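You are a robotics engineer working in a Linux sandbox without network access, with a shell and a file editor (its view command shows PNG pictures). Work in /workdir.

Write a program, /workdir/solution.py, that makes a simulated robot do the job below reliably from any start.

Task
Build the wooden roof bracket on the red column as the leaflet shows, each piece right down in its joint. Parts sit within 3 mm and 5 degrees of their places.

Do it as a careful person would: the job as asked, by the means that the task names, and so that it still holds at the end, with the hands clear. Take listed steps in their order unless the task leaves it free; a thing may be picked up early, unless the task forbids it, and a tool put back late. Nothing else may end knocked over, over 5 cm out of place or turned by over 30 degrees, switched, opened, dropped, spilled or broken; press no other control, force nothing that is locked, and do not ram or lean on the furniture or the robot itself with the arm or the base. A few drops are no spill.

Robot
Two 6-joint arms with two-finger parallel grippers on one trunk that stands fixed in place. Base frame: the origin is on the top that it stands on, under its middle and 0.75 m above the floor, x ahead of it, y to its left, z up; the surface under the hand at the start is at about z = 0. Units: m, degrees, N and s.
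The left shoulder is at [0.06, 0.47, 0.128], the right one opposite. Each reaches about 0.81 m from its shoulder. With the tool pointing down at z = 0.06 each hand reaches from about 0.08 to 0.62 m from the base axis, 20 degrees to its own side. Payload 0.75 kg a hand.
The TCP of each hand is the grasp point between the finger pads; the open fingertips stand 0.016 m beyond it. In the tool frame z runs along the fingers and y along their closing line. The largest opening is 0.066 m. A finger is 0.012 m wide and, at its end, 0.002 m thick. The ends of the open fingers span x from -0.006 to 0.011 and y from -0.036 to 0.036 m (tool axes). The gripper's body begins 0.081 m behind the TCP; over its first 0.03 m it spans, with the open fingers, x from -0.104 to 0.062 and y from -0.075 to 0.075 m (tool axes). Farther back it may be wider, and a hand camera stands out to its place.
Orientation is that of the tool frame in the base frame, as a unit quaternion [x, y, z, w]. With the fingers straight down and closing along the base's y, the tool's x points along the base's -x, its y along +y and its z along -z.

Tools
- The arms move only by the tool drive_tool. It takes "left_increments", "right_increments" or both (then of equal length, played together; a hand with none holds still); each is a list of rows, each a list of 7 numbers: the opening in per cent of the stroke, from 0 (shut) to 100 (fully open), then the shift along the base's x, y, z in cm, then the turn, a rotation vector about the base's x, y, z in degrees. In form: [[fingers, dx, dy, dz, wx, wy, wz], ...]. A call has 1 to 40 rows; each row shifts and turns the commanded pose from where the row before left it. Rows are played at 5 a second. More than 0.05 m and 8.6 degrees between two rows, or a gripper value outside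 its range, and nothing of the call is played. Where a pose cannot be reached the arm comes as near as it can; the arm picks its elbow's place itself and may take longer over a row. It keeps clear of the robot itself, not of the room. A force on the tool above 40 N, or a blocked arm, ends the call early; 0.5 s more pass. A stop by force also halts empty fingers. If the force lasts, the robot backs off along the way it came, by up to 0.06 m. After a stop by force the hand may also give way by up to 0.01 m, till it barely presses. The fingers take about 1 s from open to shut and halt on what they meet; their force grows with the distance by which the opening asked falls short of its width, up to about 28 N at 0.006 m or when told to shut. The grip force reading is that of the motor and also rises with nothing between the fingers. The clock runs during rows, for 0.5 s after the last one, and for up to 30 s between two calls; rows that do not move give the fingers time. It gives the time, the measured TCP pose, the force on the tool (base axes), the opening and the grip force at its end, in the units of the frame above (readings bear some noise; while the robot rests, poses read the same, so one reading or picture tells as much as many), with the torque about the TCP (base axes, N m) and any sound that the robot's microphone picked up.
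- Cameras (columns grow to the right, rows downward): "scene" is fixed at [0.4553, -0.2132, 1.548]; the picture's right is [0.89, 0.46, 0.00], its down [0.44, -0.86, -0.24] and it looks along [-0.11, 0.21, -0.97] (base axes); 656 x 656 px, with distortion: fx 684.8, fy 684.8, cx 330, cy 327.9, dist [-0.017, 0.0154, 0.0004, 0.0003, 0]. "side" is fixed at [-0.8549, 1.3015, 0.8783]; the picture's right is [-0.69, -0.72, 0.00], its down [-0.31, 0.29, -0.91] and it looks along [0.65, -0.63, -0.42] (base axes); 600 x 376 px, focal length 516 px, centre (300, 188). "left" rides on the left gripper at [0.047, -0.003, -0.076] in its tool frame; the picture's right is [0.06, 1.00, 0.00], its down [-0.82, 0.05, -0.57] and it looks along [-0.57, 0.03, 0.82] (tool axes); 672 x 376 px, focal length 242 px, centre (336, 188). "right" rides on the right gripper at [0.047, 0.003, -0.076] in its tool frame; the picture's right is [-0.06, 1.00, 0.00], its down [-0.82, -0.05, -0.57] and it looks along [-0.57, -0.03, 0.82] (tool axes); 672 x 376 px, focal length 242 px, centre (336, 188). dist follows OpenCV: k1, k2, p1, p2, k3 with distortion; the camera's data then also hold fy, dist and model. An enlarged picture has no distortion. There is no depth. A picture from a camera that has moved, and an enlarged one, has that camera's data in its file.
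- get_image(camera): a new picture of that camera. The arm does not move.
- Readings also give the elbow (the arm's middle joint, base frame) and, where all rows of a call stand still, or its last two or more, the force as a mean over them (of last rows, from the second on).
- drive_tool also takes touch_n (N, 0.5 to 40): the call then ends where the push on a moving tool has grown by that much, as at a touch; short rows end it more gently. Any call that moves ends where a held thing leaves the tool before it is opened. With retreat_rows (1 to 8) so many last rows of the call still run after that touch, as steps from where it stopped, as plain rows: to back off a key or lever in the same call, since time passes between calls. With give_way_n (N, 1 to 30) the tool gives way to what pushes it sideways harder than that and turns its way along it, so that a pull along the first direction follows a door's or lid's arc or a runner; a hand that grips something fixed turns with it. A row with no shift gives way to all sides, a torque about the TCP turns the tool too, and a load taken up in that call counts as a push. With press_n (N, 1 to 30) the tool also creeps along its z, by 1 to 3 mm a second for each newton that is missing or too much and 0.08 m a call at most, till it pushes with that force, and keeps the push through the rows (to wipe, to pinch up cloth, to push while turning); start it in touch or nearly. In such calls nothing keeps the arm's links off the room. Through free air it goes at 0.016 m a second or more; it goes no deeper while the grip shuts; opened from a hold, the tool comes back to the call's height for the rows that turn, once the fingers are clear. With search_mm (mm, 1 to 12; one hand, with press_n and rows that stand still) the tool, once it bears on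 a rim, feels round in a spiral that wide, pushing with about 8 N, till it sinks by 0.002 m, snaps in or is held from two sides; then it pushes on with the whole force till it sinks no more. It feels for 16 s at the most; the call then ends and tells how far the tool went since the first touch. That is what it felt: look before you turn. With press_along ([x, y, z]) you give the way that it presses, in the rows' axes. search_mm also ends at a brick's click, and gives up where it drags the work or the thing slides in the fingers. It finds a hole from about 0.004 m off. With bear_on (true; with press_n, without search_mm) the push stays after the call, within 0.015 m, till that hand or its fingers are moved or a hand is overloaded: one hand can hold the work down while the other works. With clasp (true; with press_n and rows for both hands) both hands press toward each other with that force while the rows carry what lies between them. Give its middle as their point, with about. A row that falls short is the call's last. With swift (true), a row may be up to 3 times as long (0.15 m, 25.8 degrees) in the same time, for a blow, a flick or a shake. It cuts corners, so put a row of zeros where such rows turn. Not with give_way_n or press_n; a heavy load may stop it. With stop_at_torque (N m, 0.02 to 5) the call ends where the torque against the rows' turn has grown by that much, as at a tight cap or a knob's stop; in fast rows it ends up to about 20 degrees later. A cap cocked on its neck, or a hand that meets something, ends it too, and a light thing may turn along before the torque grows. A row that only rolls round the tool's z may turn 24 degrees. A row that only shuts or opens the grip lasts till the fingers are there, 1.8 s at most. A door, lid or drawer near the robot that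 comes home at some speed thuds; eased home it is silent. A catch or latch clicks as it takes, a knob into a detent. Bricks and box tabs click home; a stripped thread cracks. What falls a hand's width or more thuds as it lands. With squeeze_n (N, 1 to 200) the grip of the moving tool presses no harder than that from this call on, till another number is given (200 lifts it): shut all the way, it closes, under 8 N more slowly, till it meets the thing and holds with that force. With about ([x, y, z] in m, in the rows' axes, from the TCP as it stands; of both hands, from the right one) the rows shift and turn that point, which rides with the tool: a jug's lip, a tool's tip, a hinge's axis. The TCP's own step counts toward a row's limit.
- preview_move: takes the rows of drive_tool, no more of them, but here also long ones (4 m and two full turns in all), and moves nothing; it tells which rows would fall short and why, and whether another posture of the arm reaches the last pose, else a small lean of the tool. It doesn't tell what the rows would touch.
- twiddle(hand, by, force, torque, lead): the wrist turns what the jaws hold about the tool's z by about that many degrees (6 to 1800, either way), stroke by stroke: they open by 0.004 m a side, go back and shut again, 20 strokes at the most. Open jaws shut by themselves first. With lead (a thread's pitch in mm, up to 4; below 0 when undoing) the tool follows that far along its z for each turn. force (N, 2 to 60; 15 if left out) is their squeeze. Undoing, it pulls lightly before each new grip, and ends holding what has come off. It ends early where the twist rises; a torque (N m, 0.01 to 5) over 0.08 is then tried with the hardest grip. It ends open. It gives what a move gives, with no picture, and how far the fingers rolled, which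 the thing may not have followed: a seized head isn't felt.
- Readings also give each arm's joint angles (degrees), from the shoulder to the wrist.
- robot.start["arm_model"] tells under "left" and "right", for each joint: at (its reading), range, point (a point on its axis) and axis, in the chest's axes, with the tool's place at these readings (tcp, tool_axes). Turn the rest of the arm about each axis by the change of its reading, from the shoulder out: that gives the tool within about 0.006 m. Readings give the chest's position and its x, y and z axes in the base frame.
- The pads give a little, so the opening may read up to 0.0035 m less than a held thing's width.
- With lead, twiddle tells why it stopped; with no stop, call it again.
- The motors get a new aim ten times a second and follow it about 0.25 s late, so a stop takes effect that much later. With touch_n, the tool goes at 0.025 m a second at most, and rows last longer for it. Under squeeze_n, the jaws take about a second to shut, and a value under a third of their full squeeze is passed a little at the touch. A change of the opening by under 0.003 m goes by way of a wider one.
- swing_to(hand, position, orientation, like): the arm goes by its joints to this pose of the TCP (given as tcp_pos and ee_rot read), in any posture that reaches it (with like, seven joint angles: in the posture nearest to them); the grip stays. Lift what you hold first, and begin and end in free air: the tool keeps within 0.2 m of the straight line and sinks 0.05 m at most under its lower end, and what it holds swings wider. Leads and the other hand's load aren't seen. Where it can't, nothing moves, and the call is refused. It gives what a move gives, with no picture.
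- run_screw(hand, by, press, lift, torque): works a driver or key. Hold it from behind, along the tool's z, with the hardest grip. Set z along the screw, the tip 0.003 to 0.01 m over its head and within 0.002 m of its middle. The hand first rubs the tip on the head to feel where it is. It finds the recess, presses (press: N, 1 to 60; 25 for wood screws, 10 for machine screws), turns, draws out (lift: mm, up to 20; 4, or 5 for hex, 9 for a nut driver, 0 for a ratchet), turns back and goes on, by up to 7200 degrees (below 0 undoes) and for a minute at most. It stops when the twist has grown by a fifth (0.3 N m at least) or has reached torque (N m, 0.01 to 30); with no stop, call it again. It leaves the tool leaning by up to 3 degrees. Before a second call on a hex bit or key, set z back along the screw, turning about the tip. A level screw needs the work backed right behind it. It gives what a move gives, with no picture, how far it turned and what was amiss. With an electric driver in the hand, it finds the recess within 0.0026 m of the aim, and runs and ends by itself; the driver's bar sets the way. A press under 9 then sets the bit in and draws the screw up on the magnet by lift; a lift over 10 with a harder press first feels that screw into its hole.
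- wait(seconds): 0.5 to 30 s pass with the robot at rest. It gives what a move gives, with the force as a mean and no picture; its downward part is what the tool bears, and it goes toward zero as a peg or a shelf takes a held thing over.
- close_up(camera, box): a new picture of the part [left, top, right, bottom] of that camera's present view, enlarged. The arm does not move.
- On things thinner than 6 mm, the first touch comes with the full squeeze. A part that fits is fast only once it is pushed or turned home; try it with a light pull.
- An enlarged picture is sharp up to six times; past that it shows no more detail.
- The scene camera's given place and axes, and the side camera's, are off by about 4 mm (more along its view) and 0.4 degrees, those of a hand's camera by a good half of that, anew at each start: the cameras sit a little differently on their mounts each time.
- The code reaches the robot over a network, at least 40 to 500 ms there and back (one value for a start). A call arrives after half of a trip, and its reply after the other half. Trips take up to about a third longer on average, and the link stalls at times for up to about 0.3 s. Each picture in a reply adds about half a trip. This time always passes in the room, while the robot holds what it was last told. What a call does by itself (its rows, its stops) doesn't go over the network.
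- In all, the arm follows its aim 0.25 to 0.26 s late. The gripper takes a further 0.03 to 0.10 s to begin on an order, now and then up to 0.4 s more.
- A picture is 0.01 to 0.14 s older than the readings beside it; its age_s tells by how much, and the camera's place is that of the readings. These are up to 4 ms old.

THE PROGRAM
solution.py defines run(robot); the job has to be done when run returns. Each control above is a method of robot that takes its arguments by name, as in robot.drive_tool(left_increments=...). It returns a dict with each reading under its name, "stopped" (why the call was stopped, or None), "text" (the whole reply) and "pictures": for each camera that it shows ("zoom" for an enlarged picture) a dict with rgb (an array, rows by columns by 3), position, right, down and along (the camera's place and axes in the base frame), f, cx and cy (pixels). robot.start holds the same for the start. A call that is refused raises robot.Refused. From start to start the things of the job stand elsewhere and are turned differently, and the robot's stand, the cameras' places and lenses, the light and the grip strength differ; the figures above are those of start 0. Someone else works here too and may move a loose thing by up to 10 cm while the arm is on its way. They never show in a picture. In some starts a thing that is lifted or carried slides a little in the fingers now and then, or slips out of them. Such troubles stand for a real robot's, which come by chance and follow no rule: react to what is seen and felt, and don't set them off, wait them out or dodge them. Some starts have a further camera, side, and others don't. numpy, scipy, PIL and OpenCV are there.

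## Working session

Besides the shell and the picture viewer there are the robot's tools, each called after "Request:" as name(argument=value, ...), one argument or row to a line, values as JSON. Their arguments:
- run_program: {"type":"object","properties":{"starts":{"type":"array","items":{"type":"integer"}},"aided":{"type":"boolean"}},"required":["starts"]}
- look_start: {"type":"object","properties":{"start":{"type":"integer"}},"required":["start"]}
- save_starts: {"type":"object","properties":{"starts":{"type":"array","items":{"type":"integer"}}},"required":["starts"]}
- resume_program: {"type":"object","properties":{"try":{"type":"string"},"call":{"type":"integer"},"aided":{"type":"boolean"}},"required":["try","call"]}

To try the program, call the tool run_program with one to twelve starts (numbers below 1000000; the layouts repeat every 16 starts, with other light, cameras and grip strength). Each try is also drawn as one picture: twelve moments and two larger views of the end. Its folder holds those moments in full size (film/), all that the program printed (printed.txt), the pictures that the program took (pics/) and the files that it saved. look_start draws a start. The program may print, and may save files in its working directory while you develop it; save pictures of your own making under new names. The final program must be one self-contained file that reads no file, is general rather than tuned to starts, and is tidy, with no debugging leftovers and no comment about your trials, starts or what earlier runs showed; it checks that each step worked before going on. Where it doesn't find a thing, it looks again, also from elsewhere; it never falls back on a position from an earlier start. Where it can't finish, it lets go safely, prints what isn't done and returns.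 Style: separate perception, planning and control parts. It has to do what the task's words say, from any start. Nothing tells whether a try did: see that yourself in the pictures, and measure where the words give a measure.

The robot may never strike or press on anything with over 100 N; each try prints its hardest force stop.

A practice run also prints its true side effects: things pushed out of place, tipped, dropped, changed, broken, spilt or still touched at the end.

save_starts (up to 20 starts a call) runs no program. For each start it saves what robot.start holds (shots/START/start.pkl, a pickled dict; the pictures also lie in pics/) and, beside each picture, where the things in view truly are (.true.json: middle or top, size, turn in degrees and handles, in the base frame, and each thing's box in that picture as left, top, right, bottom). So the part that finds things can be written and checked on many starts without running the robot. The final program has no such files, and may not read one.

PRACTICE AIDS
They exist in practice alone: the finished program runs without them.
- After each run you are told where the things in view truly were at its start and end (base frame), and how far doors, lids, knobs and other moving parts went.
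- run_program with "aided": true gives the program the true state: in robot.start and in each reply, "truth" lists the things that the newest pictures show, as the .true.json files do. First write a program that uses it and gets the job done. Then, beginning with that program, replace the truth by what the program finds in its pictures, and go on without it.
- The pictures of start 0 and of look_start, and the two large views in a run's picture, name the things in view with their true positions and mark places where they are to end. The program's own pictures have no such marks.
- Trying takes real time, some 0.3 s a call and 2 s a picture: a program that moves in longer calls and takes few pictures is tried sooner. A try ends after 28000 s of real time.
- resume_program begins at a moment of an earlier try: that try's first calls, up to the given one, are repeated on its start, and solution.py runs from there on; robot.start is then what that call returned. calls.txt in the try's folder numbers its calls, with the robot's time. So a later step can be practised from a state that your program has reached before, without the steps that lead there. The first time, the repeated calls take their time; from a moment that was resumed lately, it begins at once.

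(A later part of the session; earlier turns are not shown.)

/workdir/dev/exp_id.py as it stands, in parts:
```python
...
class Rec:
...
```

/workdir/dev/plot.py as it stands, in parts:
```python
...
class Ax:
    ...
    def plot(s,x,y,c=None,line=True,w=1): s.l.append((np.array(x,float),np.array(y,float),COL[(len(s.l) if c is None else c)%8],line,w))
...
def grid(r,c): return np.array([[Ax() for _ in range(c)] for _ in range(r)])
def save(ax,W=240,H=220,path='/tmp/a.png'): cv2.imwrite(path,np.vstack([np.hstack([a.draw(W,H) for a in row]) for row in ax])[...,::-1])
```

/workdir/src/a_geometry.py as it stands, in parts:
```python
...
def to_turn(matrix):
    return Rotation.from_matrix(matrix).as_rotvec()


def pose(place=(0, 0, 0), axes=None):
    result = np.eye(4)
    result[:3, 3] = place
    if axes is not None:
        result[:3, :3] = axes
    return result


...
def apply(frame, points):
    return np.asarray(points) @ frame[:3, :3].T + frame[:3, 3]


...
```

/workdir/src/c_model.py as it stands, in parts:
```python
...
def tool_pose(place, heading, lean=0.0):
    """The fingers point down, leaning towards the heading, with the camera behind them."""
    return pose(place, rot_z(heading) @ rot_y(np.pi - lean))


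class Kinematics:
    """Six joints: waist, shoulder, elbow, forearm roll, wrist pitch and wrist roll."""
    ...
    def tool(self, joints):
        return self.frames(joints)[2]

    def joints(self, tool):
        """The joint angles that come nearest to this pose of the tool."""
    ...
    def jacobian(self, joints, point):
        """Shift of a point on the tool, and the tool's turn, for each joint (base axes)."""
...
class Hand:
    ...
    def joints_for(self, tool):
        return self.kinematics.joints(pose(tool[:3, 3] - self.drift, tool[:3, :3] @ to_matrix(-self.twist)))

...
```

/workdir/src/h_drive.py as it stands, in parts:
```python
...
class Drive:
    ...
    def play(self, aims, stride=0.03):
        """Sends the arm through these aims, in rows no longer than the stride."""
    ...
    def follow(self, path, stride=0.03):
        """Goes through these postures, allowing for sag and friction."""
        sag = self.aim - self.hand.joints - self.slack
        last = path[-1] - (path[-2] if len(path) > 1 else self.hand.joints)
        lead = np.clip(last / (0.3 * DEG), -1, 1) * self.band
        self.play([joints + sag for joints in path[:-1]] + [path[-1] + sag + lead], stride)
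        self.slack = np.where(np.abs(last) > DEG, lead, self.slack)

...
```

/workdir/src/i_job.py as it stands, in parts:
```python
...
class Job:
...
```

View /tmp/a.png

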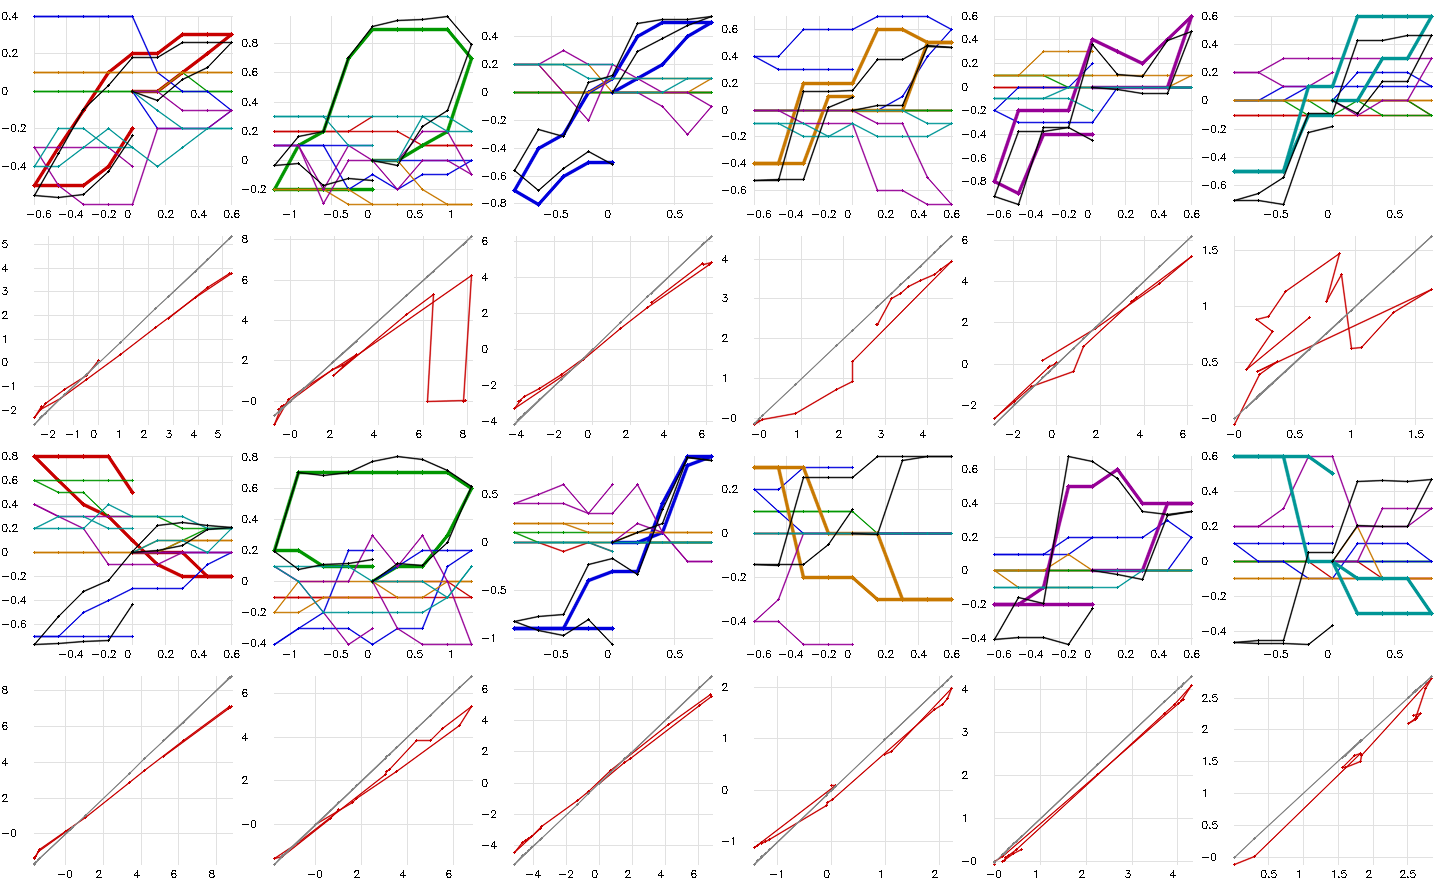

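```bash
cd /workdir; cat > /tmp/an2.py <<'EOF'
import sys,pickle; sys.path.insert(0,'/workdir/src')
from c_model import *
sys.path.insert(0,'/workdir/dev'); import plot
np.set_printoptions(precision=2,suppress=True,linewidth=200)
segs=[]
for s in (2,6):
    o=pickle.load(open(f'runs/021_start{s}/out.pkl','rb')); rows=o['rows']
    for r in rows:
        if r['tag']=='arrive': segs.append([]); K=Kinematics(o['start'],r['side'])
        r['T']=pose(r['pos'],Rotation.from_quat(r['rot']).as_matrix()); r['qi']=K.joints(r['T']); r['qj']=np.delete(r['ja'],2)*DEG*([-1,1,1,-1,1,-1] if r['side']=='left' else 1); segs[-1].append(r)
ax=plot.grid(4,6)
for n,R in enumerate(segs):
    A=np.array([r['aim'] for r in R])/DEG; Q=np.array([r['qj'] for r in R])/DEG; Qi=np.array([r['qi'] for r in R])/DEG
    print(R[0]['side'],Q[0],'qi-qj',(Qi-Q).mean(0),(Qi-Q).std(0),'\n   q-aim',(Q-A).mean(0),(Q-A).std(0))
    none=np.nonzero(np.all(np.diff(A,axis=0)==0,axis=1))[0]
    print('   still calls moved:',np.abs(np.diff(Q,axis=0)[none]).max(0) if len(none) else '', len(none))
    if n%2==0:
      for j in range(6):
        dA=np.diff(A[:,j]); x=A[1:,j]-Q[:-1,j]; y=np.diff(Q[:,j]); a=dA!=0
        ax[n//2,j].plot(x[a],y[a],0,False); ax[n//2,j].plot(x[~a],y[~a],2,False)
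plot.save(ax)
R=segs[0]
for a,b in zip(R[:22],R[1:]): print((b['aim']-a['aim'])/DEG,(b['qj']-a['qj'])/DEG,(b['qj']-b['aim'])/DEG)
EOF
python3 /tmp/an2.py
```

```text
right [ 55.7  21.3  72.8   7.1  80.  -43.7] qi-qj [-0.02 -0.05  0.05  0.04 -0.04  0.03] [0.03 0.05 0.07 0.06 0.08 0.06] 
   q-aim [-0.53  0.68 -0.84  1.26  1.93 -0.52] [0.13 0.58 0.24 0.17 0.17 0.16]
   still calls moved: [0.  0.1 0.1 0.1 0.1 0. ] 6
right [ 67.   16.9  83.3 -23.8  67.2  64.3] qi-qj [ 0.01 -0.03  0.03 -0.03 -0.    0.07] [0.04 0.05 0.06 0.06 0.07 0.07] 
   q-aim [ 0.03 -0.3   0.79  0.14 -0.25 -0.29] [0.11 0.6  0.23 0.19 0.23 0.23]
   still calls moved: [0.  0.1 0.  0.1 0.1 0. ] 3
left [-56.8  40.5  44.3 -20.9  82.8  57.2] qi-qj [-0.01  0.01 -0.03 -0.04 -0.01 -0.05] [0.03 0.08 0.14 0.06 0.11 0.06] 
   q-aim [ 0.29  1.65 -1.51 -0.68  1.76  0.05] [0.15 0.49 0.4  0.15 0.26 0.16]
   still calls moved: [0.  0.1 0.1 0.3 0.2 0. ] 4
right [ 58.1  28.   61.9   7.1  83.7 -42.6] qi-qj [ 0.01 -0.01 -0.    0.03 -0.02  0.06] [0.03 0.05 0.08 0.05 0.08 0.06] 
   q-aim [-0.54  0.9  -0.98  1.17  1.9  -0.41] [0.13 0.71 0.37 0.15 0.25 0.18]
   still calls moved: [0.  0.1 0.1 0.  0.1 0. ] 4
right [ 68.5  22.4  74.6 -22.9  69.3  62.6] qi-qj [ 0.02  0.01 -0.02 -0.05  0.    0.08] [0.04 0.05 0.07 0.07 0.08 0.07] 
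   q-aim [-0.   -0.34  1.03  0.17 -0.44 -0.26] [0.13 0.56 0.31 0.17 0.24 0.2 ]
   still calls moved: [0.1 0.2 0.1 0.1 0.  0. ] 4
left [-65.   36.1  48.5   7.5  87.5 -42.9] qi-qj [-0.01 -0.05  0.07  0.02 -0.05 -0.06] [0.04 0.06 0.12 0.06 0.1  0.05] 
   q-aim [ 0.08  0.41  0.96 -0.23 -0.52  0.25] [0.12 0.71 0.46 0.14 0.31 0.16]
   still calls moved: [0.1 0.1 0.1 0.1 0.2 0.1] 5
left [-54.2  31.3  59.1 -22.1  77.5  60.1] qi-qj [ 0.01 -0.05  0.07 -0.04 -0.03 -0.02] [0.03 0.06 0.09 0.06 0.09 0.06] 
   q-aim [ 0.29  1.6  -1.05 -0.59  1.51  0.13] [0.13 0.62 0.36 0.15 0.22 0.19]
   still calls moved: [0.2 0.  0.1 0.1 0.1 0.1] 5
[-0.1   0.54  0.   -0.19  0.    0.  ] [-0.1  0.5 -0.2  0.  -0.1 -0.1] [-0.41  0.16 -0.9   1.41  2.09 -0.43]
[0. 0. 0. 0. 0. 0.] [ 0.   0.1 -0.1  0.   0.   0. ] [-0.41  0.26 -1.    1.41  2.09 -0.43]
[0.35 0.   0.   0.   0.07 0.1 ] [0.1 0.  0.  0.  0.  0.1] [-0.66  0.26 -1.    1.41  2.02 -0.43]
[0. 0. 0. 0. 0. 0.] [0. 0. 0. 0. 0. 0.] [-0.66  0.26 -1.    1.41  2.02 -0.43]
[-0.23  0.16  0.    0.    0.    0.  ] [0. 0. 0. 0. 0. 0.] [-0.44  0.1  -1.    1.41  2.02 -0.43]
[-0.35 -1.77  0.    0.61 -0.05  0.  ] [-0.4 -0.2 -0.1  0.3  0.  -0.1] [-0.49  1.67 -1.1   1.09  2.07 -0.53]
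[0.   0.   0.   0.   0.   0.21] [ 0.  -0.1  0.1  0.  -0.1  0. ] [-0.49  1.57 -1.    1.09  1.97 -0.74]
[ 0.66  0.49  0.71  0.    0.03 -0.6 ] [ 0.2 -0.1  0.5  0.2  0.  -0.5] [-0.95  0.99 -1.21  1.29  1.94 -0.64]
[ 0.    0.4  -0.51 -0.1   0.    1.15] [ 0.1  0.   0.1  0.  -0.1  1.1] [-0.85  0.59 -0.6   1.4   1.84 -0.69]
[ 0.    0.    0.25 -0.37  0.    0.  ] [ 0.1  0.   0.  -0.1  0.   0.1] [-0.75  0.59 -0.85  1.67  1.84 -0.59]
[-0.1  -0.28  0.   -0.13  0.    0.  ] [ 0.   0.   0.  -0.4 -0.1  0.1] [-0.65  0.87 -0.85  1.4   1.74 -0.49]
[ 0.    0.    0.   -0.14  0.   -0.79] [ 0.   0.   0.  -0.3  0.1 -0.6] [-0.65  0.87 -0.85  1.24  1.84 -0.3 ]
[ 0.    0.   -1.15  0.    0.   -0.24] [ 0.   0.  -0.9  0.   0.1 -0.4] [-0.65  0.87 -0.6   1.24  1.94 -0.46]
[ 0.    0.    0.   -0.41  0.21  0.09] [ 0.1  0.   0.  -0.3  0.   0.1] [-0.55  0.87 -0.6   1.36  1.73 -0.44]
[-0.14  0.    1.22  0.    0.    0.13] [ 0.   0.   0.7 -0.1  0.   0. ] [-0.41  0.87 -1.12  1.26  1.73 -0.57]
[-0.18  1.54 -0.15  0.    0.   -0.75] [-0.1  0.3  0.1  0.1  0.1 -0.5] [-0.34 -0.37 -0.87  1.36  1.83 -0.32]
[ 0.13  0.    0.35  0.   -0.09  0.  ] [0.  0.2 0.3 0.  0.  0. ] [-0.47 -0.17 -0.92  1.36  1.92 -0.32]
[-0.16  0.    0.    0.77  0.    0.97] [ 0.   0.   0.1  0.3 -0.1  0.5] [-0.31 -0.17 -0.82  0.89  1.82 -0.79]
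[ 0.79 -0.56  0.    0.    0.    0.  ] [0.6 0.1 0.  0.  0.  0.5] [-0.5   0.5  -0.82  0.89  1.82 -0.29]
[-0.05  0.16 -0.95  0.2  -0.97  0.  ] [ 0.   0.  -0.6  0.4 -0.5 -0.1] [-0.45  0.33 -0.47  1.09  2.29 -0.39]
[-0.39  0.    0.   -0.85  0.68  0.01] [-0.4  0.  -0.2 -0.4  0.1 -0.3] [-0.46  0.33 -0.67  1.53  1.71 -0.69]
[ 0.31  0.   -0.15  0.35  0.1  -0.77] [ 0.   0.  -0.3  0.2  0.4 -0.7] [-0.77  0.33 -0.81  1.38  2.01 -0.62]
```

View /tmp/a.png

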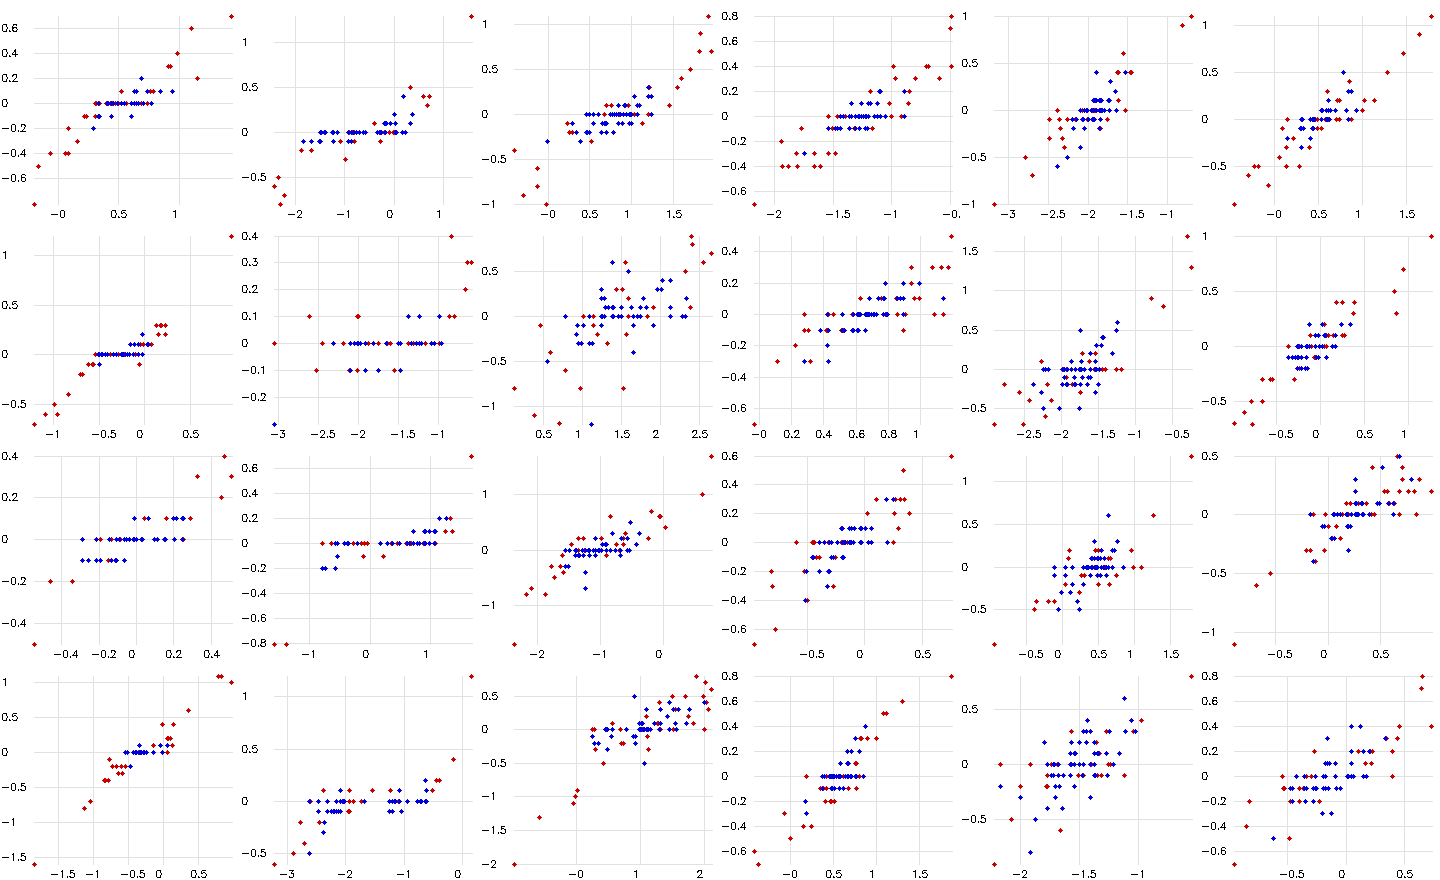

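```bash
cd /workdir; cat > /tmp/an3.py <<'EOF'
import sys,pickle; sys.path.insert(0,'/workdir/src')
from c_model import *
sys.path.insert(0,'/workdir/dev'); import plot
np.set_printoptions(precision=2,suppress=True,linewidth=200)
segs=[]
for s in (2,6,1,5):
    o=pickle.load(open(f'runs/021_start{s}/out.pkl','rb')); rows=o['rows']
    for r in rows:
        if r['tag']=='arrive': segs.append([]); K=Kinematics(o['start'],r['side'])
        r['K']=K; r['T']=pose(r['pos'],Rotation.from_quat(r['rot']).as_matrix()); r['qi']=K.joints(r['T']); r['qj']=np.delete(r['ja'],2)*DEG*([-1,1,1,-1,1,-1] if r['side']=='left' else 1); segs[-1].append(r)
if __name__=='__main__':
  for n in (0,2,5):
    R=segs[n]; A=np.array([r['aim'] for r in R])/DEG; Q=np.array([r['qj'] for r in R])/DEG
    E=(Q-A)[1:]; X=np.c_[(A[1:]-Q[:-1]),np.ones(len(E))]; B=np.linalg.lstsq(X,E,rcond=None)[0]
    print(n,'rows: q-aim of joint k; cols: aim-qprev'); print(np.c_[B[:6].T,(E-X@B).std(0)]); print('resid corr',np.corrcoef((E-X@B).T)[[2,3,4]])
  ax=plot.grid(4,1)
  for n,R in enumerate(segs[-2:]):
    A=np.array([r['aim'] for r in R])/DEG; Q=np.array([r['qj'] for r in R])/DEG; E=Q-A; E-=E.mean(0)
    for k in (0,3,5): ax[2*n,0].plot(np.arange(len(R)),E[:,k],k)
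    for k in (1,2,4): ax[2*n+1,0].plot(np.arange(len(R)),E[:,k],k)
  plot.save(ax,1400,220)
EOF
python3 /tmp/an3.py
```

```text
0 rows: q-aim of joint k; cols: aim-qprev
[[-0.37  0.02 -0.03  0.08  0.04  0.    0.08]
 [ 0.06 -0.77 -0.07 -0.05 -0.03  0.01  0.14]
 [-0.02  0.04 -0.43  0.01  0.07  0.05  0.14]
 [-0.01  0.01  0.01 -0.41  0.01 -0.    0.11]
 [-0.02 -0.03 -0.03  0.01 -0.28 -0.03  0.13]
 [ 0.06  0.   -0.04  0.03  0.   -0.28  0.12]]
resid corr [[ 0.17  0.02  1.    0.05 -0.48  0.07]
 [-0.27 -0.17  0.05  1.   -0.07 -0.41]
 [-0.18  0.07 -0.48 -0.07  1.   -0.03]]
2 rows: q-aim of joint k; cols: aim-qprev
[[-0.37 -0.02  0.    0.09 -0.01  0.01  0.09]
 [-0.01 -0.92  0.01  0.01  0.03  0.05  0.07]
 [ 0.07  0.04 -0.53 -0.01  0.1  -0.1   0.28]
 [ 0.01 -0.01 -0.01 -0.51  0.01 -0.03  0.09]
 [-0.09 -0.02  0.03 -0.   -0.31  0.02  0.21]
 [-0.    0.01  0.02  0.02  0.04 -0.35  0.1 ]]
resid corr [[-0.14 -0.31  1.   -0.14 -0.8   0.33]
 [-0.14 -0.09 -0.14  1.    0.12 -0.28]
 [ 0.2   0.33 -0.8   0.12  1.   -0.29]]
5 rows: q-aim of joint k; cols: aim-qprev
[[-0.32 -0.01 -0.02 -0.01 -0.05 -0.01  0.09]
 [ 0.02 -0.87 -0.01  0.06 -0.01 -0.02  0.16]
 [ 0.24  0.04 -0.45 -0.09  0.15  0.12  0.28]
 [-0.07  0.    0.02 -0.35 -0.01  0.06  0.1 ]
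 [-0.17 -0.03  0.    0.08 -0.44  0.04  0.24]
 [ 0.   -0.02  0.   -0.04  0.01 -0.4   0.11]]
resid corr [[ 0.11 -0.6   1.   -0.05 -0.77 -0.18]
 [-0.06  0.19 -0.05  1.    0.1  -0.25]
 [-0.2   0.52 -0.77  0.1   1.    0.03]]
```

View /tmp/a.png

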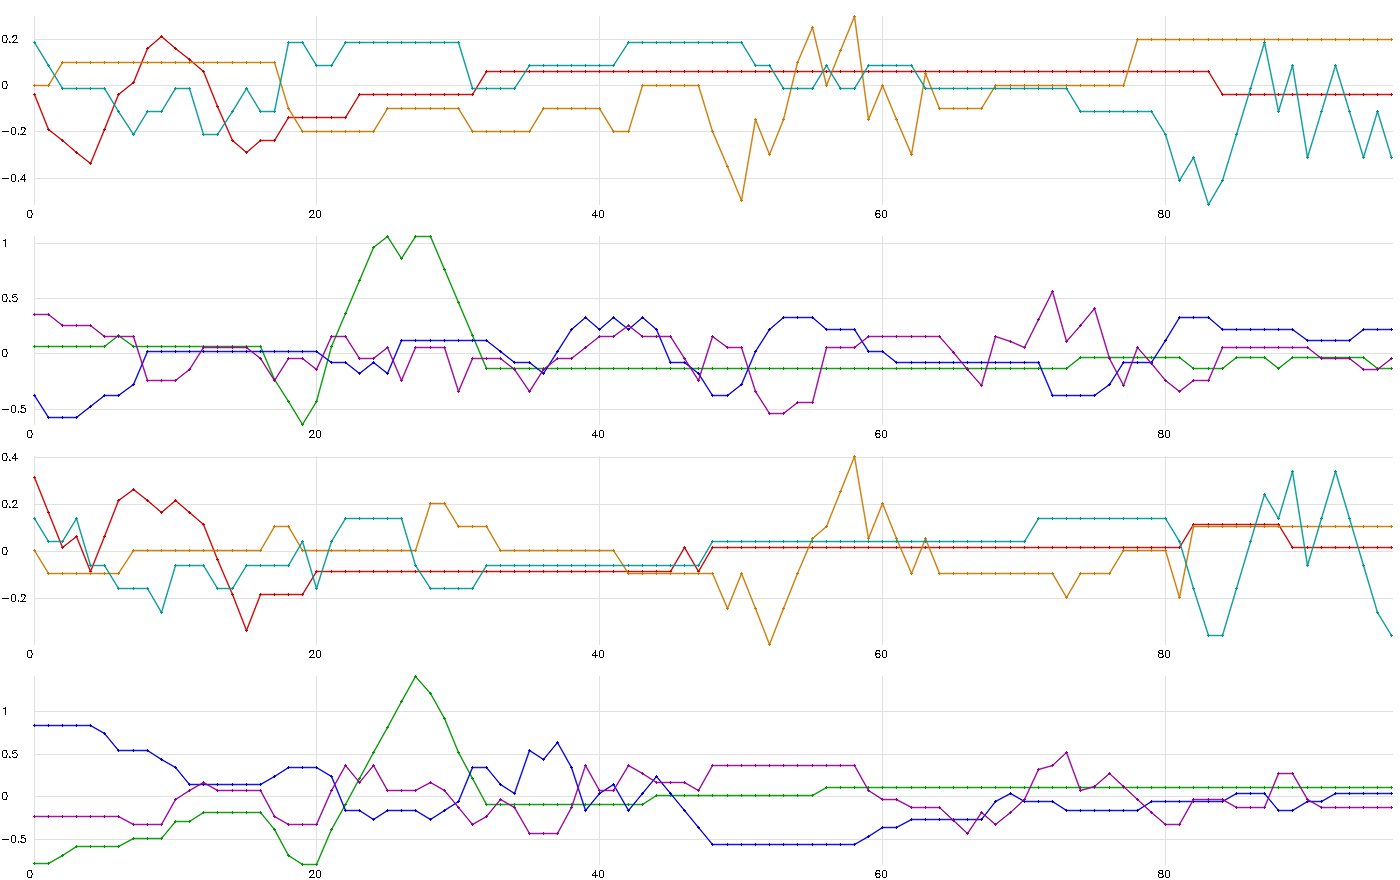

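```bash
cd /workdir; cat > /tmp/an4.py <<'EOF'
import sys; sys.path.insert(0,'/tmp')
from an3 import *
from scipy.optimize import minimize
D=[]
for R in segs:
    K=R[0]['K']; A=np.array([r['aim'] for r in R]); Q=np.array([r['qj'] for r in R]); q=A.mean(0); J=K.jacobian(q,K.tool(q)[:3,3])
    D.append((A,Q,J))
def sim(A,J,tp,tr,lam,w,sub,gain=1,comb=False):
    W=np.r_[1,1,1,w,w,w]; Jw=J*W[:,None]; G=gain*Jw.T@np.linalg.inv(Jw@Jw.T+lam**2*np.eye(6))*W
    q=A[0].copy(); out=[q.copy()]
    for a0,a1 in zip(A,A[1:]):
        for s in range(1,sub+1):
            a=a0+(a1-a0)*s/sub
            for it in range(60):
                e=J@(a-q)
                if norm(e[:3])<tp and norm(e[3:])<tr: break
                q+=G@e
        out.append(q.copy())
    return np.array(out)
def resid(As,Q):
    res=[]
    for j in range(6):
        x=(As[3:,j]-Q[2:-1,j])/DEG; y=np.diff(Q[2:,j])/DEG; m=np.mean(x-y)
        offs=m+np.arange(-.5,.5,.025)[:,None,None]; bs=(np.arange(0,.5,.025)*(3 if j==1 else 1))[None,:,None]
        u=x-offs; r=y-(u-np.clip(u,-bs,bs)); res.append(np.sqrt((r**2).mean(2).min()))
    return np.array(res)
def score(*p,**k): return np.mean([resid(sim(A,J,*p,**k),Q) for A,Q,J in D],0)
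if __name__=='__main__':
  print('plain',np.mean([resid(A,Q) for A,Q,J in D],0).round(3).tolist())
  out=[]
  for tp,tr,lam,w,sub in itertools.product((.0005,.001,.002),(.005,.01),(.02,.05,.1,.2),(.3,1),(1,2)):
    s=score(tp,tr,lam,w,sub); out.append((s.sum(),tp,tr,lam,w,sub,s.round(3).tolist()))
  for o in sorted(out)[:10]: print(o)
EOF
time python3 /tmp/an4.py
```

```text
plain [0.054, 0.075, 0.185, 0.099, 0.175, 0.119]
(np.float64(0.705491616325463), 0.0005, 0.005, 0.05, 0.3, 2, [0.054, 0.074, 0.186, 0.098, 0.174, 0.119])
(np.float64(0.7062648397836507), 0.0005, 0.005, 0.05, 1, 2, [0.054, 0.074, 0.185, 0.098, 0.174, 0.12])
(np.float64(0.7064104574074688), 0.0005, 0.005, 0.02, 0.3, 2, [0.054, 0.075, 0.185, 0.098, 0.175, 0.12])
(np.float64(0.7070181244952775), 0.0005, 0.005, 0.02, 1, 2, [0.054, 0.075, 0.185, 0.098, 0.175, 0.12])
(np.float64(0.707429844552621), 0.0005, 0.01, 0.05, 0.3, 2, [0.054, 0.074, 0.186, 0.098, 0.174, 0.121])
(np.float64(0.7074493294738571), 0.0005, 0.005, 0.02, 0.3, 1, [0.054, 0.075, 0.184, 0.1, 0.175, 0.119])
(np.float64(0.7082610853753248), 0.0005, 0.01, 0.05, 1, 2, [0.054, 0.074, 0.185, 0.098, 0.174, 0.122])
(np.float64(0.7084218359892369), 0.0005, 0.005, 0.02, 1, 1, [0.054, 0.075, 0.185, 0.101, 0.175, 0.12])
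(np.float64(0.7084772985445372), 0.0005, 0.01, 0.02, 0.3, 2, [0.054, 0.075, 0.185, 0.098, 0.175, 0.122])
(np.float64(0.7087190110708625), 0.0005, 0.005, 0.05, 1, 1, [0.055, 0.075, 0.186, 0.1, 0.174, 0.119])
real	0m6.482s
user	0m6.532s
sys	0m0.216s
```

```bash
cd /workdir; cat > /tmp/an5.py <<'EOF'
import sys; sys.path.insert(0,'/tmp')
from an3 import *
def res(A,Q):
    out=[]
    for j in range(6):
        x=(A[3:,j]-Q[2:-1,j])/DEG; y=np.diff(Q[2:,j])/DEG; m=np.mean(x-y)
        offs=m+np.arange(-.5,.5,.025)[:,None,None]; bs=(np.arange(0,.5,.025)*(3 if j==1 else 1))[None,:,None]
        u=x-offs; r=(y-(u-np.clip(u,-bs,bs))).reshape(-1,len(x)); out.append(r[(r**2).mean(1).argmin()])
    return np.array(out).T
ax=plot.grid(4,1); P={}
for R in segs[:7]:
    K=R[0]['K']; A=np.array([r['aim'] for r in R]); Q=np.array([r['qj'] for r in R]); E=res(A,Q); C=np.array([r['cmd'] for r in R])
    J=K.jacobian(A.mean(0),C[0,:3,3]); Ji=np.linalg.inv(J)
    inc=np.array([to_turn(b[:3,:3]@a[:3,:3].T) for a,b in zip(C,C[1:])]); cum=np.vstack([[0,0,0],np.cumsum(inc,0)])
    quat=Rotation.from_matrix(C[:,:3,:3]).as_quat(); quat*=np.sign(quat@quat[0])[:,None]
    feats={'pos':(C[3:,:3,3]*1000,np.linspace(.2,3.2,600)),'cum':(cum[3:]/DEG,np.linspace(.5,6,600)),'quat':(quat[3:]*1000,np.linspace(.05,1.2,600)),'eul':(Rotation.from_matrix(C[3:,:3,:3]).as_euler('xyz')/DEG,np.linspace(.5,6,600))}
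    for k,(X,fr) in feats.items():
        Z=np.exp(2j*np.pi*X[None]*fr[:,None,None]); Z-=Z.mean(1,keepdims=True)
        En=(E-E.mean(0))/E.std(0)
        p=(np.abs(np.einsum('fna,nj->faj',Z,En[:,2:]))**2).mean((1,2))/len(E); P[k]=(fr,P.get(k,(0,0))[1]+p/7)
for a,(k,(fr,p)) in zip(ax[:,0],P.items()): a.plot(fr,p); a.title=k; print(k,1/fr[p.argmax()],p.max())
plot.save(ax,1200,170)
EOF
time python3 /tmp/an5.py
```

```text
pos 0.691047531149054 1.3568489094462646
cum 0.20925764192139737 1.2475792559002639
quat 2.2447067640996816 1.4559147184773682
eul 0.5078423060618906 1.398131933312163
real	0m1.641s
user	0m1.674s
sys	0m0.232s
```

View /tmp/a.png

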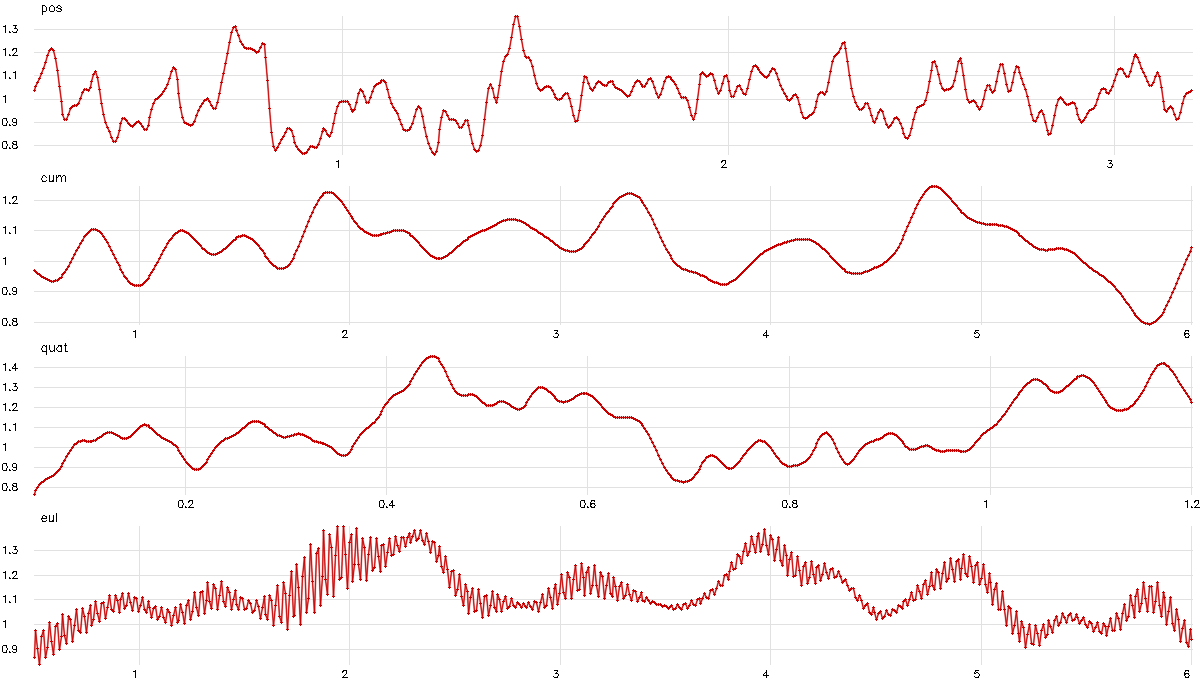

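```bash
cd /workdir; cat > dev/exp_id2.py <<'EOF'
import sys; sys.path.insert(0,'/workdir/src'); sys.path.insert(0,'/workdir/dev')
from exp_id import *
def run(robot):
    R=Rec(robot); job=Job(R); S=job.site; h=S.hands[0]; d=job.drives[h]
    out=dict(start={k:v for k,v in robot.start.items() if k!='pictures'},rows=[])
    def rec(tag):
        r=R.last; out['rows'].append(dict(tag=tag,side=h.side,aim=d.aim.copy(),cmd=d.command.copy(),pos=r[h.side+'_tcp_pos'],rot=r[h.side+'_ee_rot'],ja=r[h.side+'_joint angles'],t=r['t']))
    d.follow([h.joints_for(tool_pose((.32,0.02,0.22),-30*DEG,15*DEG))]); rec('arrive'); E=np.eye(6)*DEG
    for i in range(4): d.play([d.aim]); rec('still')
    for i in range(24): d.play([d.aim+E[1]*.25*(-1)**i]); rec('sh')
    for i in range(24): d.play([d.aim+E[5]*1.0*(-1)**i]); rec('roll')
    for i in range(40): d.play([d.aim+E[5]*.06]); rec('ramp5')
    for i in range(40): d.play([d.aim+E[4]*.05]); rec('ramp4')
    for i in range(40): d.play([d.aim+E[4]*.05+E[1]*.25*(-1)**i]); rec('ramp4sh')
    for i in range(24): a=d.aim+E[1]*.25*(-1)**i; d.play([a,a,a]); rec('sh3')
    pickle.dump(out,open('out.pkl','wb'))
EOF
cat > solution.py <<'EOF'
import sys; sys.path.insert(0,'/workdir/dev')
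from exp_id2 import run
EOF
cat > /tmp/an6.py <<'EOF'
import sys,pickle; sys.path.insert(0,'/workdir/src')
from c_model import *
sys.path.insert(0,'/workdir/dev'); import plot
o=pickle.load(open('/workdir/runs/022_start1/out.pkl','rb')); R=o['rows']
A=np.array([r['aim'] for r in R])/DEG; Q=np.array([np.delete(r['ja'],2)*[-1,1,1,-1,1,-1] for r in R]); E=Q-A; E-=E.mean(0)
ax=plot.grid(6,1)
for k in range(6): ax[k,0].plot(np.arange(len(R)),E[:,k] if k>1 else Q[:,k],k); ax[k,0].title='joint %d'%k
plot.save(ax,1400,140)
EOF
```

```text
(no output)
```

Request:
run_program(
  starts=[1],
  aided=true,
)

```text
start 1: the program ran to its end; ended at 175 s after 197 calls; force stops 0; side effects: none; picture: runs/022_start1/film.png
truly, at the start (base frame, m): model column middle [0.293, 0.042, 0.047], turned -156.0 degrees; large block middle [0.338, -0.24, 0.021], turned 130.0 degrees; short green arm middle [0.278, 0.408, 0.018], turned 1.0 degrees; short blue arm middle [0.281, 0.27, 0.018], turned 1.0 degrees; small block middle [0.352, -0.316, 0.014], turned 149.0 degrees; small block middle [0.248, -0.42, 0.01], turned 19.0 degrees; small block middle [0.335, 0.156, 0.01], turned 176.0 degrees; small block middle [0.488, -0.275, 0.01], turned 173.0 degrees; long green arm middle [0.28, 0.316, 0.018], turned 1.0 degrees; long blue arm middle [0.356, 0.571, 0.014], turned 171.0 degrees; small block middle [0.168, 0.017, 0.01], turned -50.0 degrees; small block middle [0.476, -0.389, 0.01], turned 179.0 degrees; small block middle [0.045, -0.305, 0.01], turned -102.0 degrees; small block middle [0.094, -0.189, 0.01], turned 172.0 degrees; green beam middle [0.282, 0.224, 0.015], turned 1.0 degrees; blue beam middle [0.287, 0.361, 0.015], turned 1.0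 degrees
truly, at the end (base frame, m): model column middle [0.293, 0.042, 0.047], turned -156.0 degrees; large block middle [0.338, -0.24, 0.021], turned 130.0 degrees; short green arm middle [0.278, 0.408, 0.018], turned 1.0 degrees; short blue arm middle [0.281, 0.27, 0.018], turned 1.0 degrees; small block middle [0.352, -0.316, 0.014], turned 149.0 degrees; small block middle [0.248, -0.42, 0.01], turned 19.0 degrees; small block middle [0.335, 0.156, 0.01], turned 176.0 degrees; small block middle [0.488, -0.275, 0.01], turned 173.0 degrees; long green arm middle [0.28, 0.316, 0.018], turned 1.0 degrees; long blue arm middle [0.356, 0.571, 0.014], turned 171.0 degrees; small block middle [0.168, 0.017, 0.01], turned -50.0 degrees; small block middle [0.476, -0.389, 0.01], turned 179.0 degrees; small block middle [0.045, -0.305, 0.01], turned -102.0 degrees; small block middle [0.094, -0.189, 0.01], turned 172.0 degrees; green beam middle [0.282, 0.224, 0.015], turned 1.0 degrees; blue beam middle [0.287, 0.361, 0.015], turned 1.0 degrees
```

```bash
python3 /tmp/an6.py
```

```text
(no output)
```

View /tmp/a.png

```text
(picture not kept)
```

```bash
cd /workdir; cat > /tmp/an7.py <<'EOF'
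import sys; sys.path.insert(0,'/tmp')
from an3 import *
for R in segs:
    K=R[0]['K']; A=np.array([r['aim'] for r in R]); Q=np.array([r['qj'] for r in R]); o=[]
    for j in range(6):
        x=(A[3:,j]-Q[2:-1,j])/DEG; y=np.diff(Q[2:,j])/DEG; m=np.mean(x-y)
        offs=m+np.arange(-.5,.5,.025)[:,None,None]; bs=(np.arange(0,.6,.025)*(3 if j==1 else 1))[None,:,None]
        u=x-offs; c=((y-(u-np.clip(u,-bs,bs)))**2).mean(2); i,k=np.unravel_index(c.argmin(),c.shape); o.append(bs[0,k,0])
    print(R[0]['side'],'reach %.2f'%norm(R[0]['T'][:2,3]-K.shoulder[:2]),np.array(o))
M=pickle.load(open('runs/020_start1/moves.pkl','rb'))
ax=plot.grid(1,2)
for n,side in enumerate(('left','right')):
    K=Kinematics(pickle.load(open('shots/1/start.pkl','rb')),side)
    for sg in (1,-1):
        P=np.array([(norm(K.tool(m[4])[:2,3]-K.shoulder[:2]),(m[5]-m[4])[1]/DEG) for m in M if m[0]==side and sg*(m[4]-m[1])[1]>.5*DEG and m[6]==1])
        ax[0,n].plot(*P.T,line=False)
plot.save(ax,500,300)
EOF
python3 /tmp/an7.py
```

```text
right reach 0.48 [0.15 0.98 0.3  0.18 0.12 0.12]
right reach 0.49 [0.12 0.83 0.3  0.2  0.23 0.18]
left reach 0.59 [0.2  0.98 0.38 0.18 0.25 0.15]
right reach 0.52 [0.15 1.05 0.45 0.15 0.28 0.18]
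right reach 0.52 [0.18 0.9  0.35 0.2  0.33 0.2 ]
left reach 0.55 [0.15 0.98 0.5  0.12 0.23 0.18]
left reach 0.55 [0.15 0.9  0.4  0.15 0.12 0.18]
left reach 0.48 [0.23 0.75 0.4  0.23 0.2  0.25]
right reach 0.54 [0.23 1.05 0.58 0.2  0.28 0.28]
```

View /tmp/a.png

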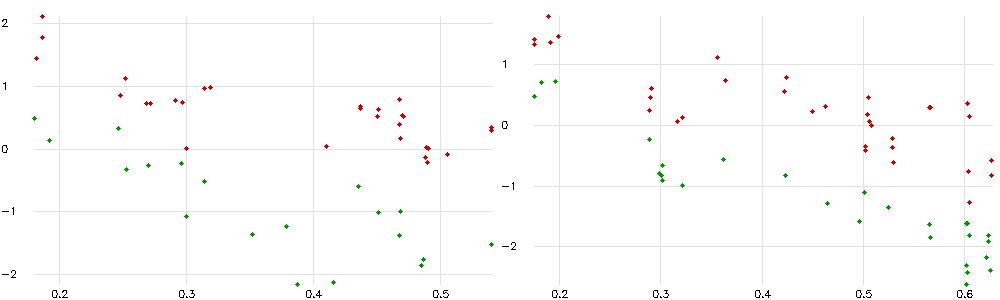

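```bash
cd /workdir; cat > /tmp/an8.py <<'EOF'
import sys,pickle; sys.path.insert(0,'/workdir/src'); sys.path.insert(0,'/workdir/dev')
from c_model import *; import plot
np.set_printoptions(precision=2,suppress=True,linewidth=200)
M=pickle.load(open('runs/020_start1/moves.pkl','rb'))
ax=plot.grid(2,6)
for n,side in enumerate(('left','right')):
    K=Kinematics(pickle.load(open('shots/1/start.pkl','rb')),side)
    MM_=[m for m in M if m[0]==side]
    for j in range(6):
        best=None
        for com in itertools.product((-.02,-.01,0,.01),(-.14,-.12,-.1)):
            P=np.array([(K.jacobian(m[4],apply(K.tool(m[4]),(com[0],0,com[1])))[2,j],np.sign((m[4]-m[1])[j]),(m[5]-m[4])[j]/DEG) for m in MM_ if abs(m[4]-m[1])[j]>.4*DEG and m[6]==1])
            X=np.c_[np.ones(len(P)),P[:,0],P[:,1]]; B=np.linalg.lstsq(X,P[:,2],rcond=1e-6)[0]; r=(P[:,2]-X@B).std()
            if best is None or r<best[0]: best=r,com,B,P
        r,com,B,P=best; print(side,j,'res %.2f'%r,'std %.2f'%P[:,2].std(),com,B)
        for sg in (1,-1): ax[n,j].plot(*P[P[:,1]==sg][:,[0,2]].T,line=False)
plot.save(ax,240,220)
EOF
python3 /tmp/an8.py
```

```text
left 0 res 0.31 std 0.42 (-0.02, -0.14) [0.   0.   0.28]
left 1 res 0.34 std 0.95 (0.01, -0.14) [1.48 4.75 0.8 ]
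left 2 res 0.47 std 0.57 (-0.02, -0.1) [0.82 3.95 0.29]
left 3 res 0.49 std 0.66 (-0.02, -0.14) [  0.05 -17.91   0.13]
left 4 res 0.34 std 0.55 (-0.02, -0.14) [ -0.46 -17.34   0.14]
left 5 res 0.64 std 0.68 (-0.01, -0.12) [   0.17 1568.32    0.07]
right 0 res 0.51 std 0.55 (-0.02, -0.14) [-0.05  0.    0.26]
right 1 res 0.38 std 1.06 (0.01, -0.12) [1.54 4.84 0.72]
right 2 res 0.59 std 0.59 (0.01, -0.1) [ 0.28  1.43 -0.01]
right 3 res 0.40 std 0.64 (-0.02, -0.14) [  0.19 -17.69   0.15]
right 4 res 0.50 std 0.56 (-0.02, -0.14) [ -0.56 -17.3   -0.05]
right 5 res 0.62 std 0.75 (0.01, -0.12) [   -0.01 -1352.28     0.07]
```

View /tmp/a.png

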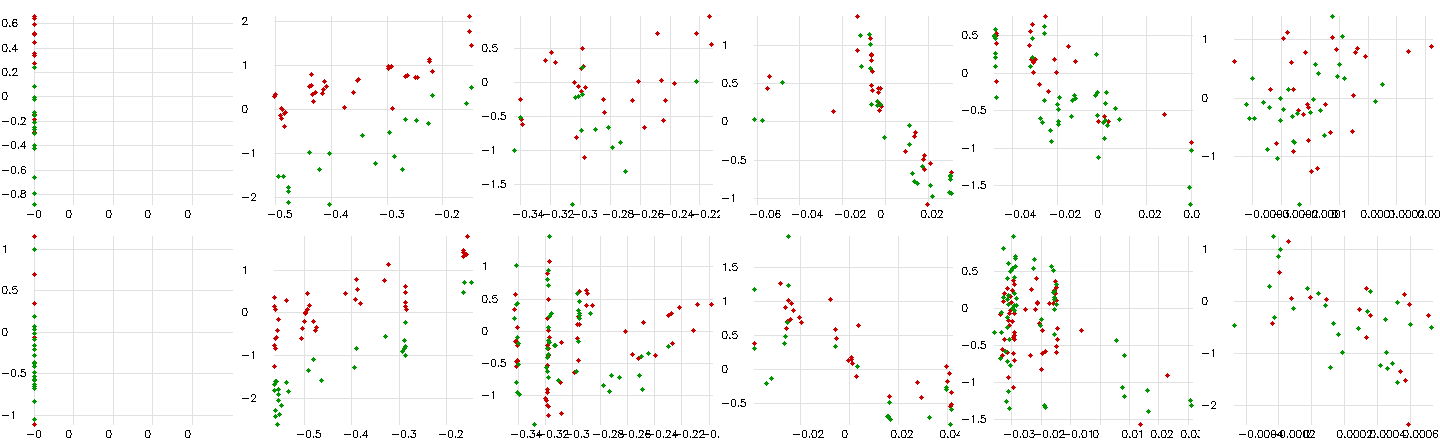

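```bash
cd /workdir; cat > /tmp/an9.py <<'EOF'
import sys,pickle; sys.path.insert(0,'/workdir/src'); sys.path.insert(0,'/workdir/dev')
from c_model import *; import plot
np.set_printoptions(precision=2,suppress=True,linewidth=200)
M=pickle.load(open('runs/020_start1/moves.pkl','rb')); st=pickle.load(open('shots/1/start.pkl','rb'))
for n,side in enumerate(('left','right')):
    K=Kinematics(st,side); print(st[side+'_tcp_pos'],st[side+'_ee_rot'])
    for com in ((0,0,-.12),(-.01,0,-.12),(.01,0,-.12),(-.02,0,-.12)):
      X=[];y=[];jj=[]
      for m in M:
        if m[0]!=side or m[6]!=1: continue
        q=m[4]; T=K.tool(q); Ji=np.linalg.inv(K.jacobian(q,T[:3,3]))@block_diag(np.eye(3)*MM,T[:3,:3]*DEG)/DEG; lev=K.jacobian(q,apply(T,com))[2]
        for j in range(6):
            if abs(q-m[1])[j]>.4*DEG:
                e=np.eye(6)[j]; X.append(np.r_[Ji[j],e*lev[j],e*np.sign((q-m[1])[j]),e]); y.append((m[5]-q)[j]/DEG); jj.append(j)
      X,y,jj=map(np.array,(X,y,jj)); B=np.linalg.solve(X.T@X+np.diag(np.r_[[1e-4]*18,[3]*6]),X.T@y); r=y-X@B
      print(side,com,'res',np.array([r[jj==j].std() for j in range(6)]),*B.reshape(4,6))
EOF
python3 /tmp/an9.py
```

```text
[0.2931, 0.4114, 0.318] [0.0, 1.0, 0.001, -0.004]
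left (0, 0, -0.12) res [0.19 0.22 0.33 0.21 0.28 0.32] [ 0.06 -0.33 -4.1  -0.21  0.82  0.13] [0.   2.23 0.94 5.39 1.96 0.  ] [0.12 0.7  0.27 0.08 0.08 0.05] [-0.   -0.04 -0.12 -0.07  0.01  0.  ]
left (-0.01, 0, -0.12) res [0.19 0.22 0.33 0.21 0.27 0.31] [ 0.04 -0.35 -4.14 -0.21  0.83  0.13] [0.   2.22 0.89 4.87 2.28 1.04] [0.12 0.7  0.27 0.08 0.08 0.05] [-0.   -0.03 -0.13 -0.08  0.03  0.  ]
left (0.01, 0, -0.12) res [0.19 0.22 0.33 0.21 0.27 0.32] [ 0.1  -0.32 -4.05 -0.22  0.8   0.13] [ 0.    2.23  0.96  5.78  1.09 -1.56] [0.13 0.7  0.27 0.08 0.08 0.05] [-0.01 -0.04 -0.12 -0.06  0.    0.  ]
left (-0.02, 0, -0.12) res [0.19 0.22 0.33 0.21 0.27 0.31] [ 0.02 -0.36 -4.16 -0.21  0.84  0.13] [0.   2.22 0.84 4.34 2.31 1.68] [0.12 0.7  0.27 0.09 0.08 0.05] [-0.   -0.03 -0.14 -0.08  0.04  0.  ]
[0.3954, -0.4694, 0.2036] [0.001, 1.0, 0.0, -0.007]
right (0, 0, -0.12) res [0.29 0.36 0.54 0.27 0.36 0.4 ] [-0.6  -0.29 -5.56 -0.11  1.06 -0.2 ] [ 0.    2.53  0.67 12.19  8.78 -0.  ] [ 0.04  0.69  0.01  0.04 -0.08  0.04] [-0.08 -0.02 -0.07  0.04  0.03 -0.  ]
right (-0.01, 0, -0.12) res [0.28 0.36 0.54 0.26 0.36 0.39] [-0.65 -0.32 -5.61 -0.11  1.08 -0.2 ] [  0.     2.5    0.64  11.24   8.02 -13.94] [ 0.03  0.69  0.01  0.06 -0.08  0.04] [-0.08 -0.02 -0.08  0.03  0.06 -0.  ]
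right (0.01, 0, -0.12) res [0.29 0.36 0.54 0.28 0.36 0.4 ] [-0.53 -0.25 -5.44 -0.1   1.02 -0.21] [ 0.    2.57  0.69 12.4   8.66  8.66] [ 0.04  0.69  0.01  0.03 -0.08  0.04] [-0.07 -0.01 -0.06  0.04 -0.01 -0.  ]
right (-0.02, 0, -0.12) res [0.28 0.36 0.54 0.25 0.37 0.39] [-0.68 -0.34 -5.63 -0.11  1.1  -0.21] [  0.     2.49   0.61  10.15   6.98 -27.92] [ 0.02  0.69  0.01  0.07 -0.08  0.04] [-0.08 -0.01 -0.09  0.03  0.07 -0.  ]
```

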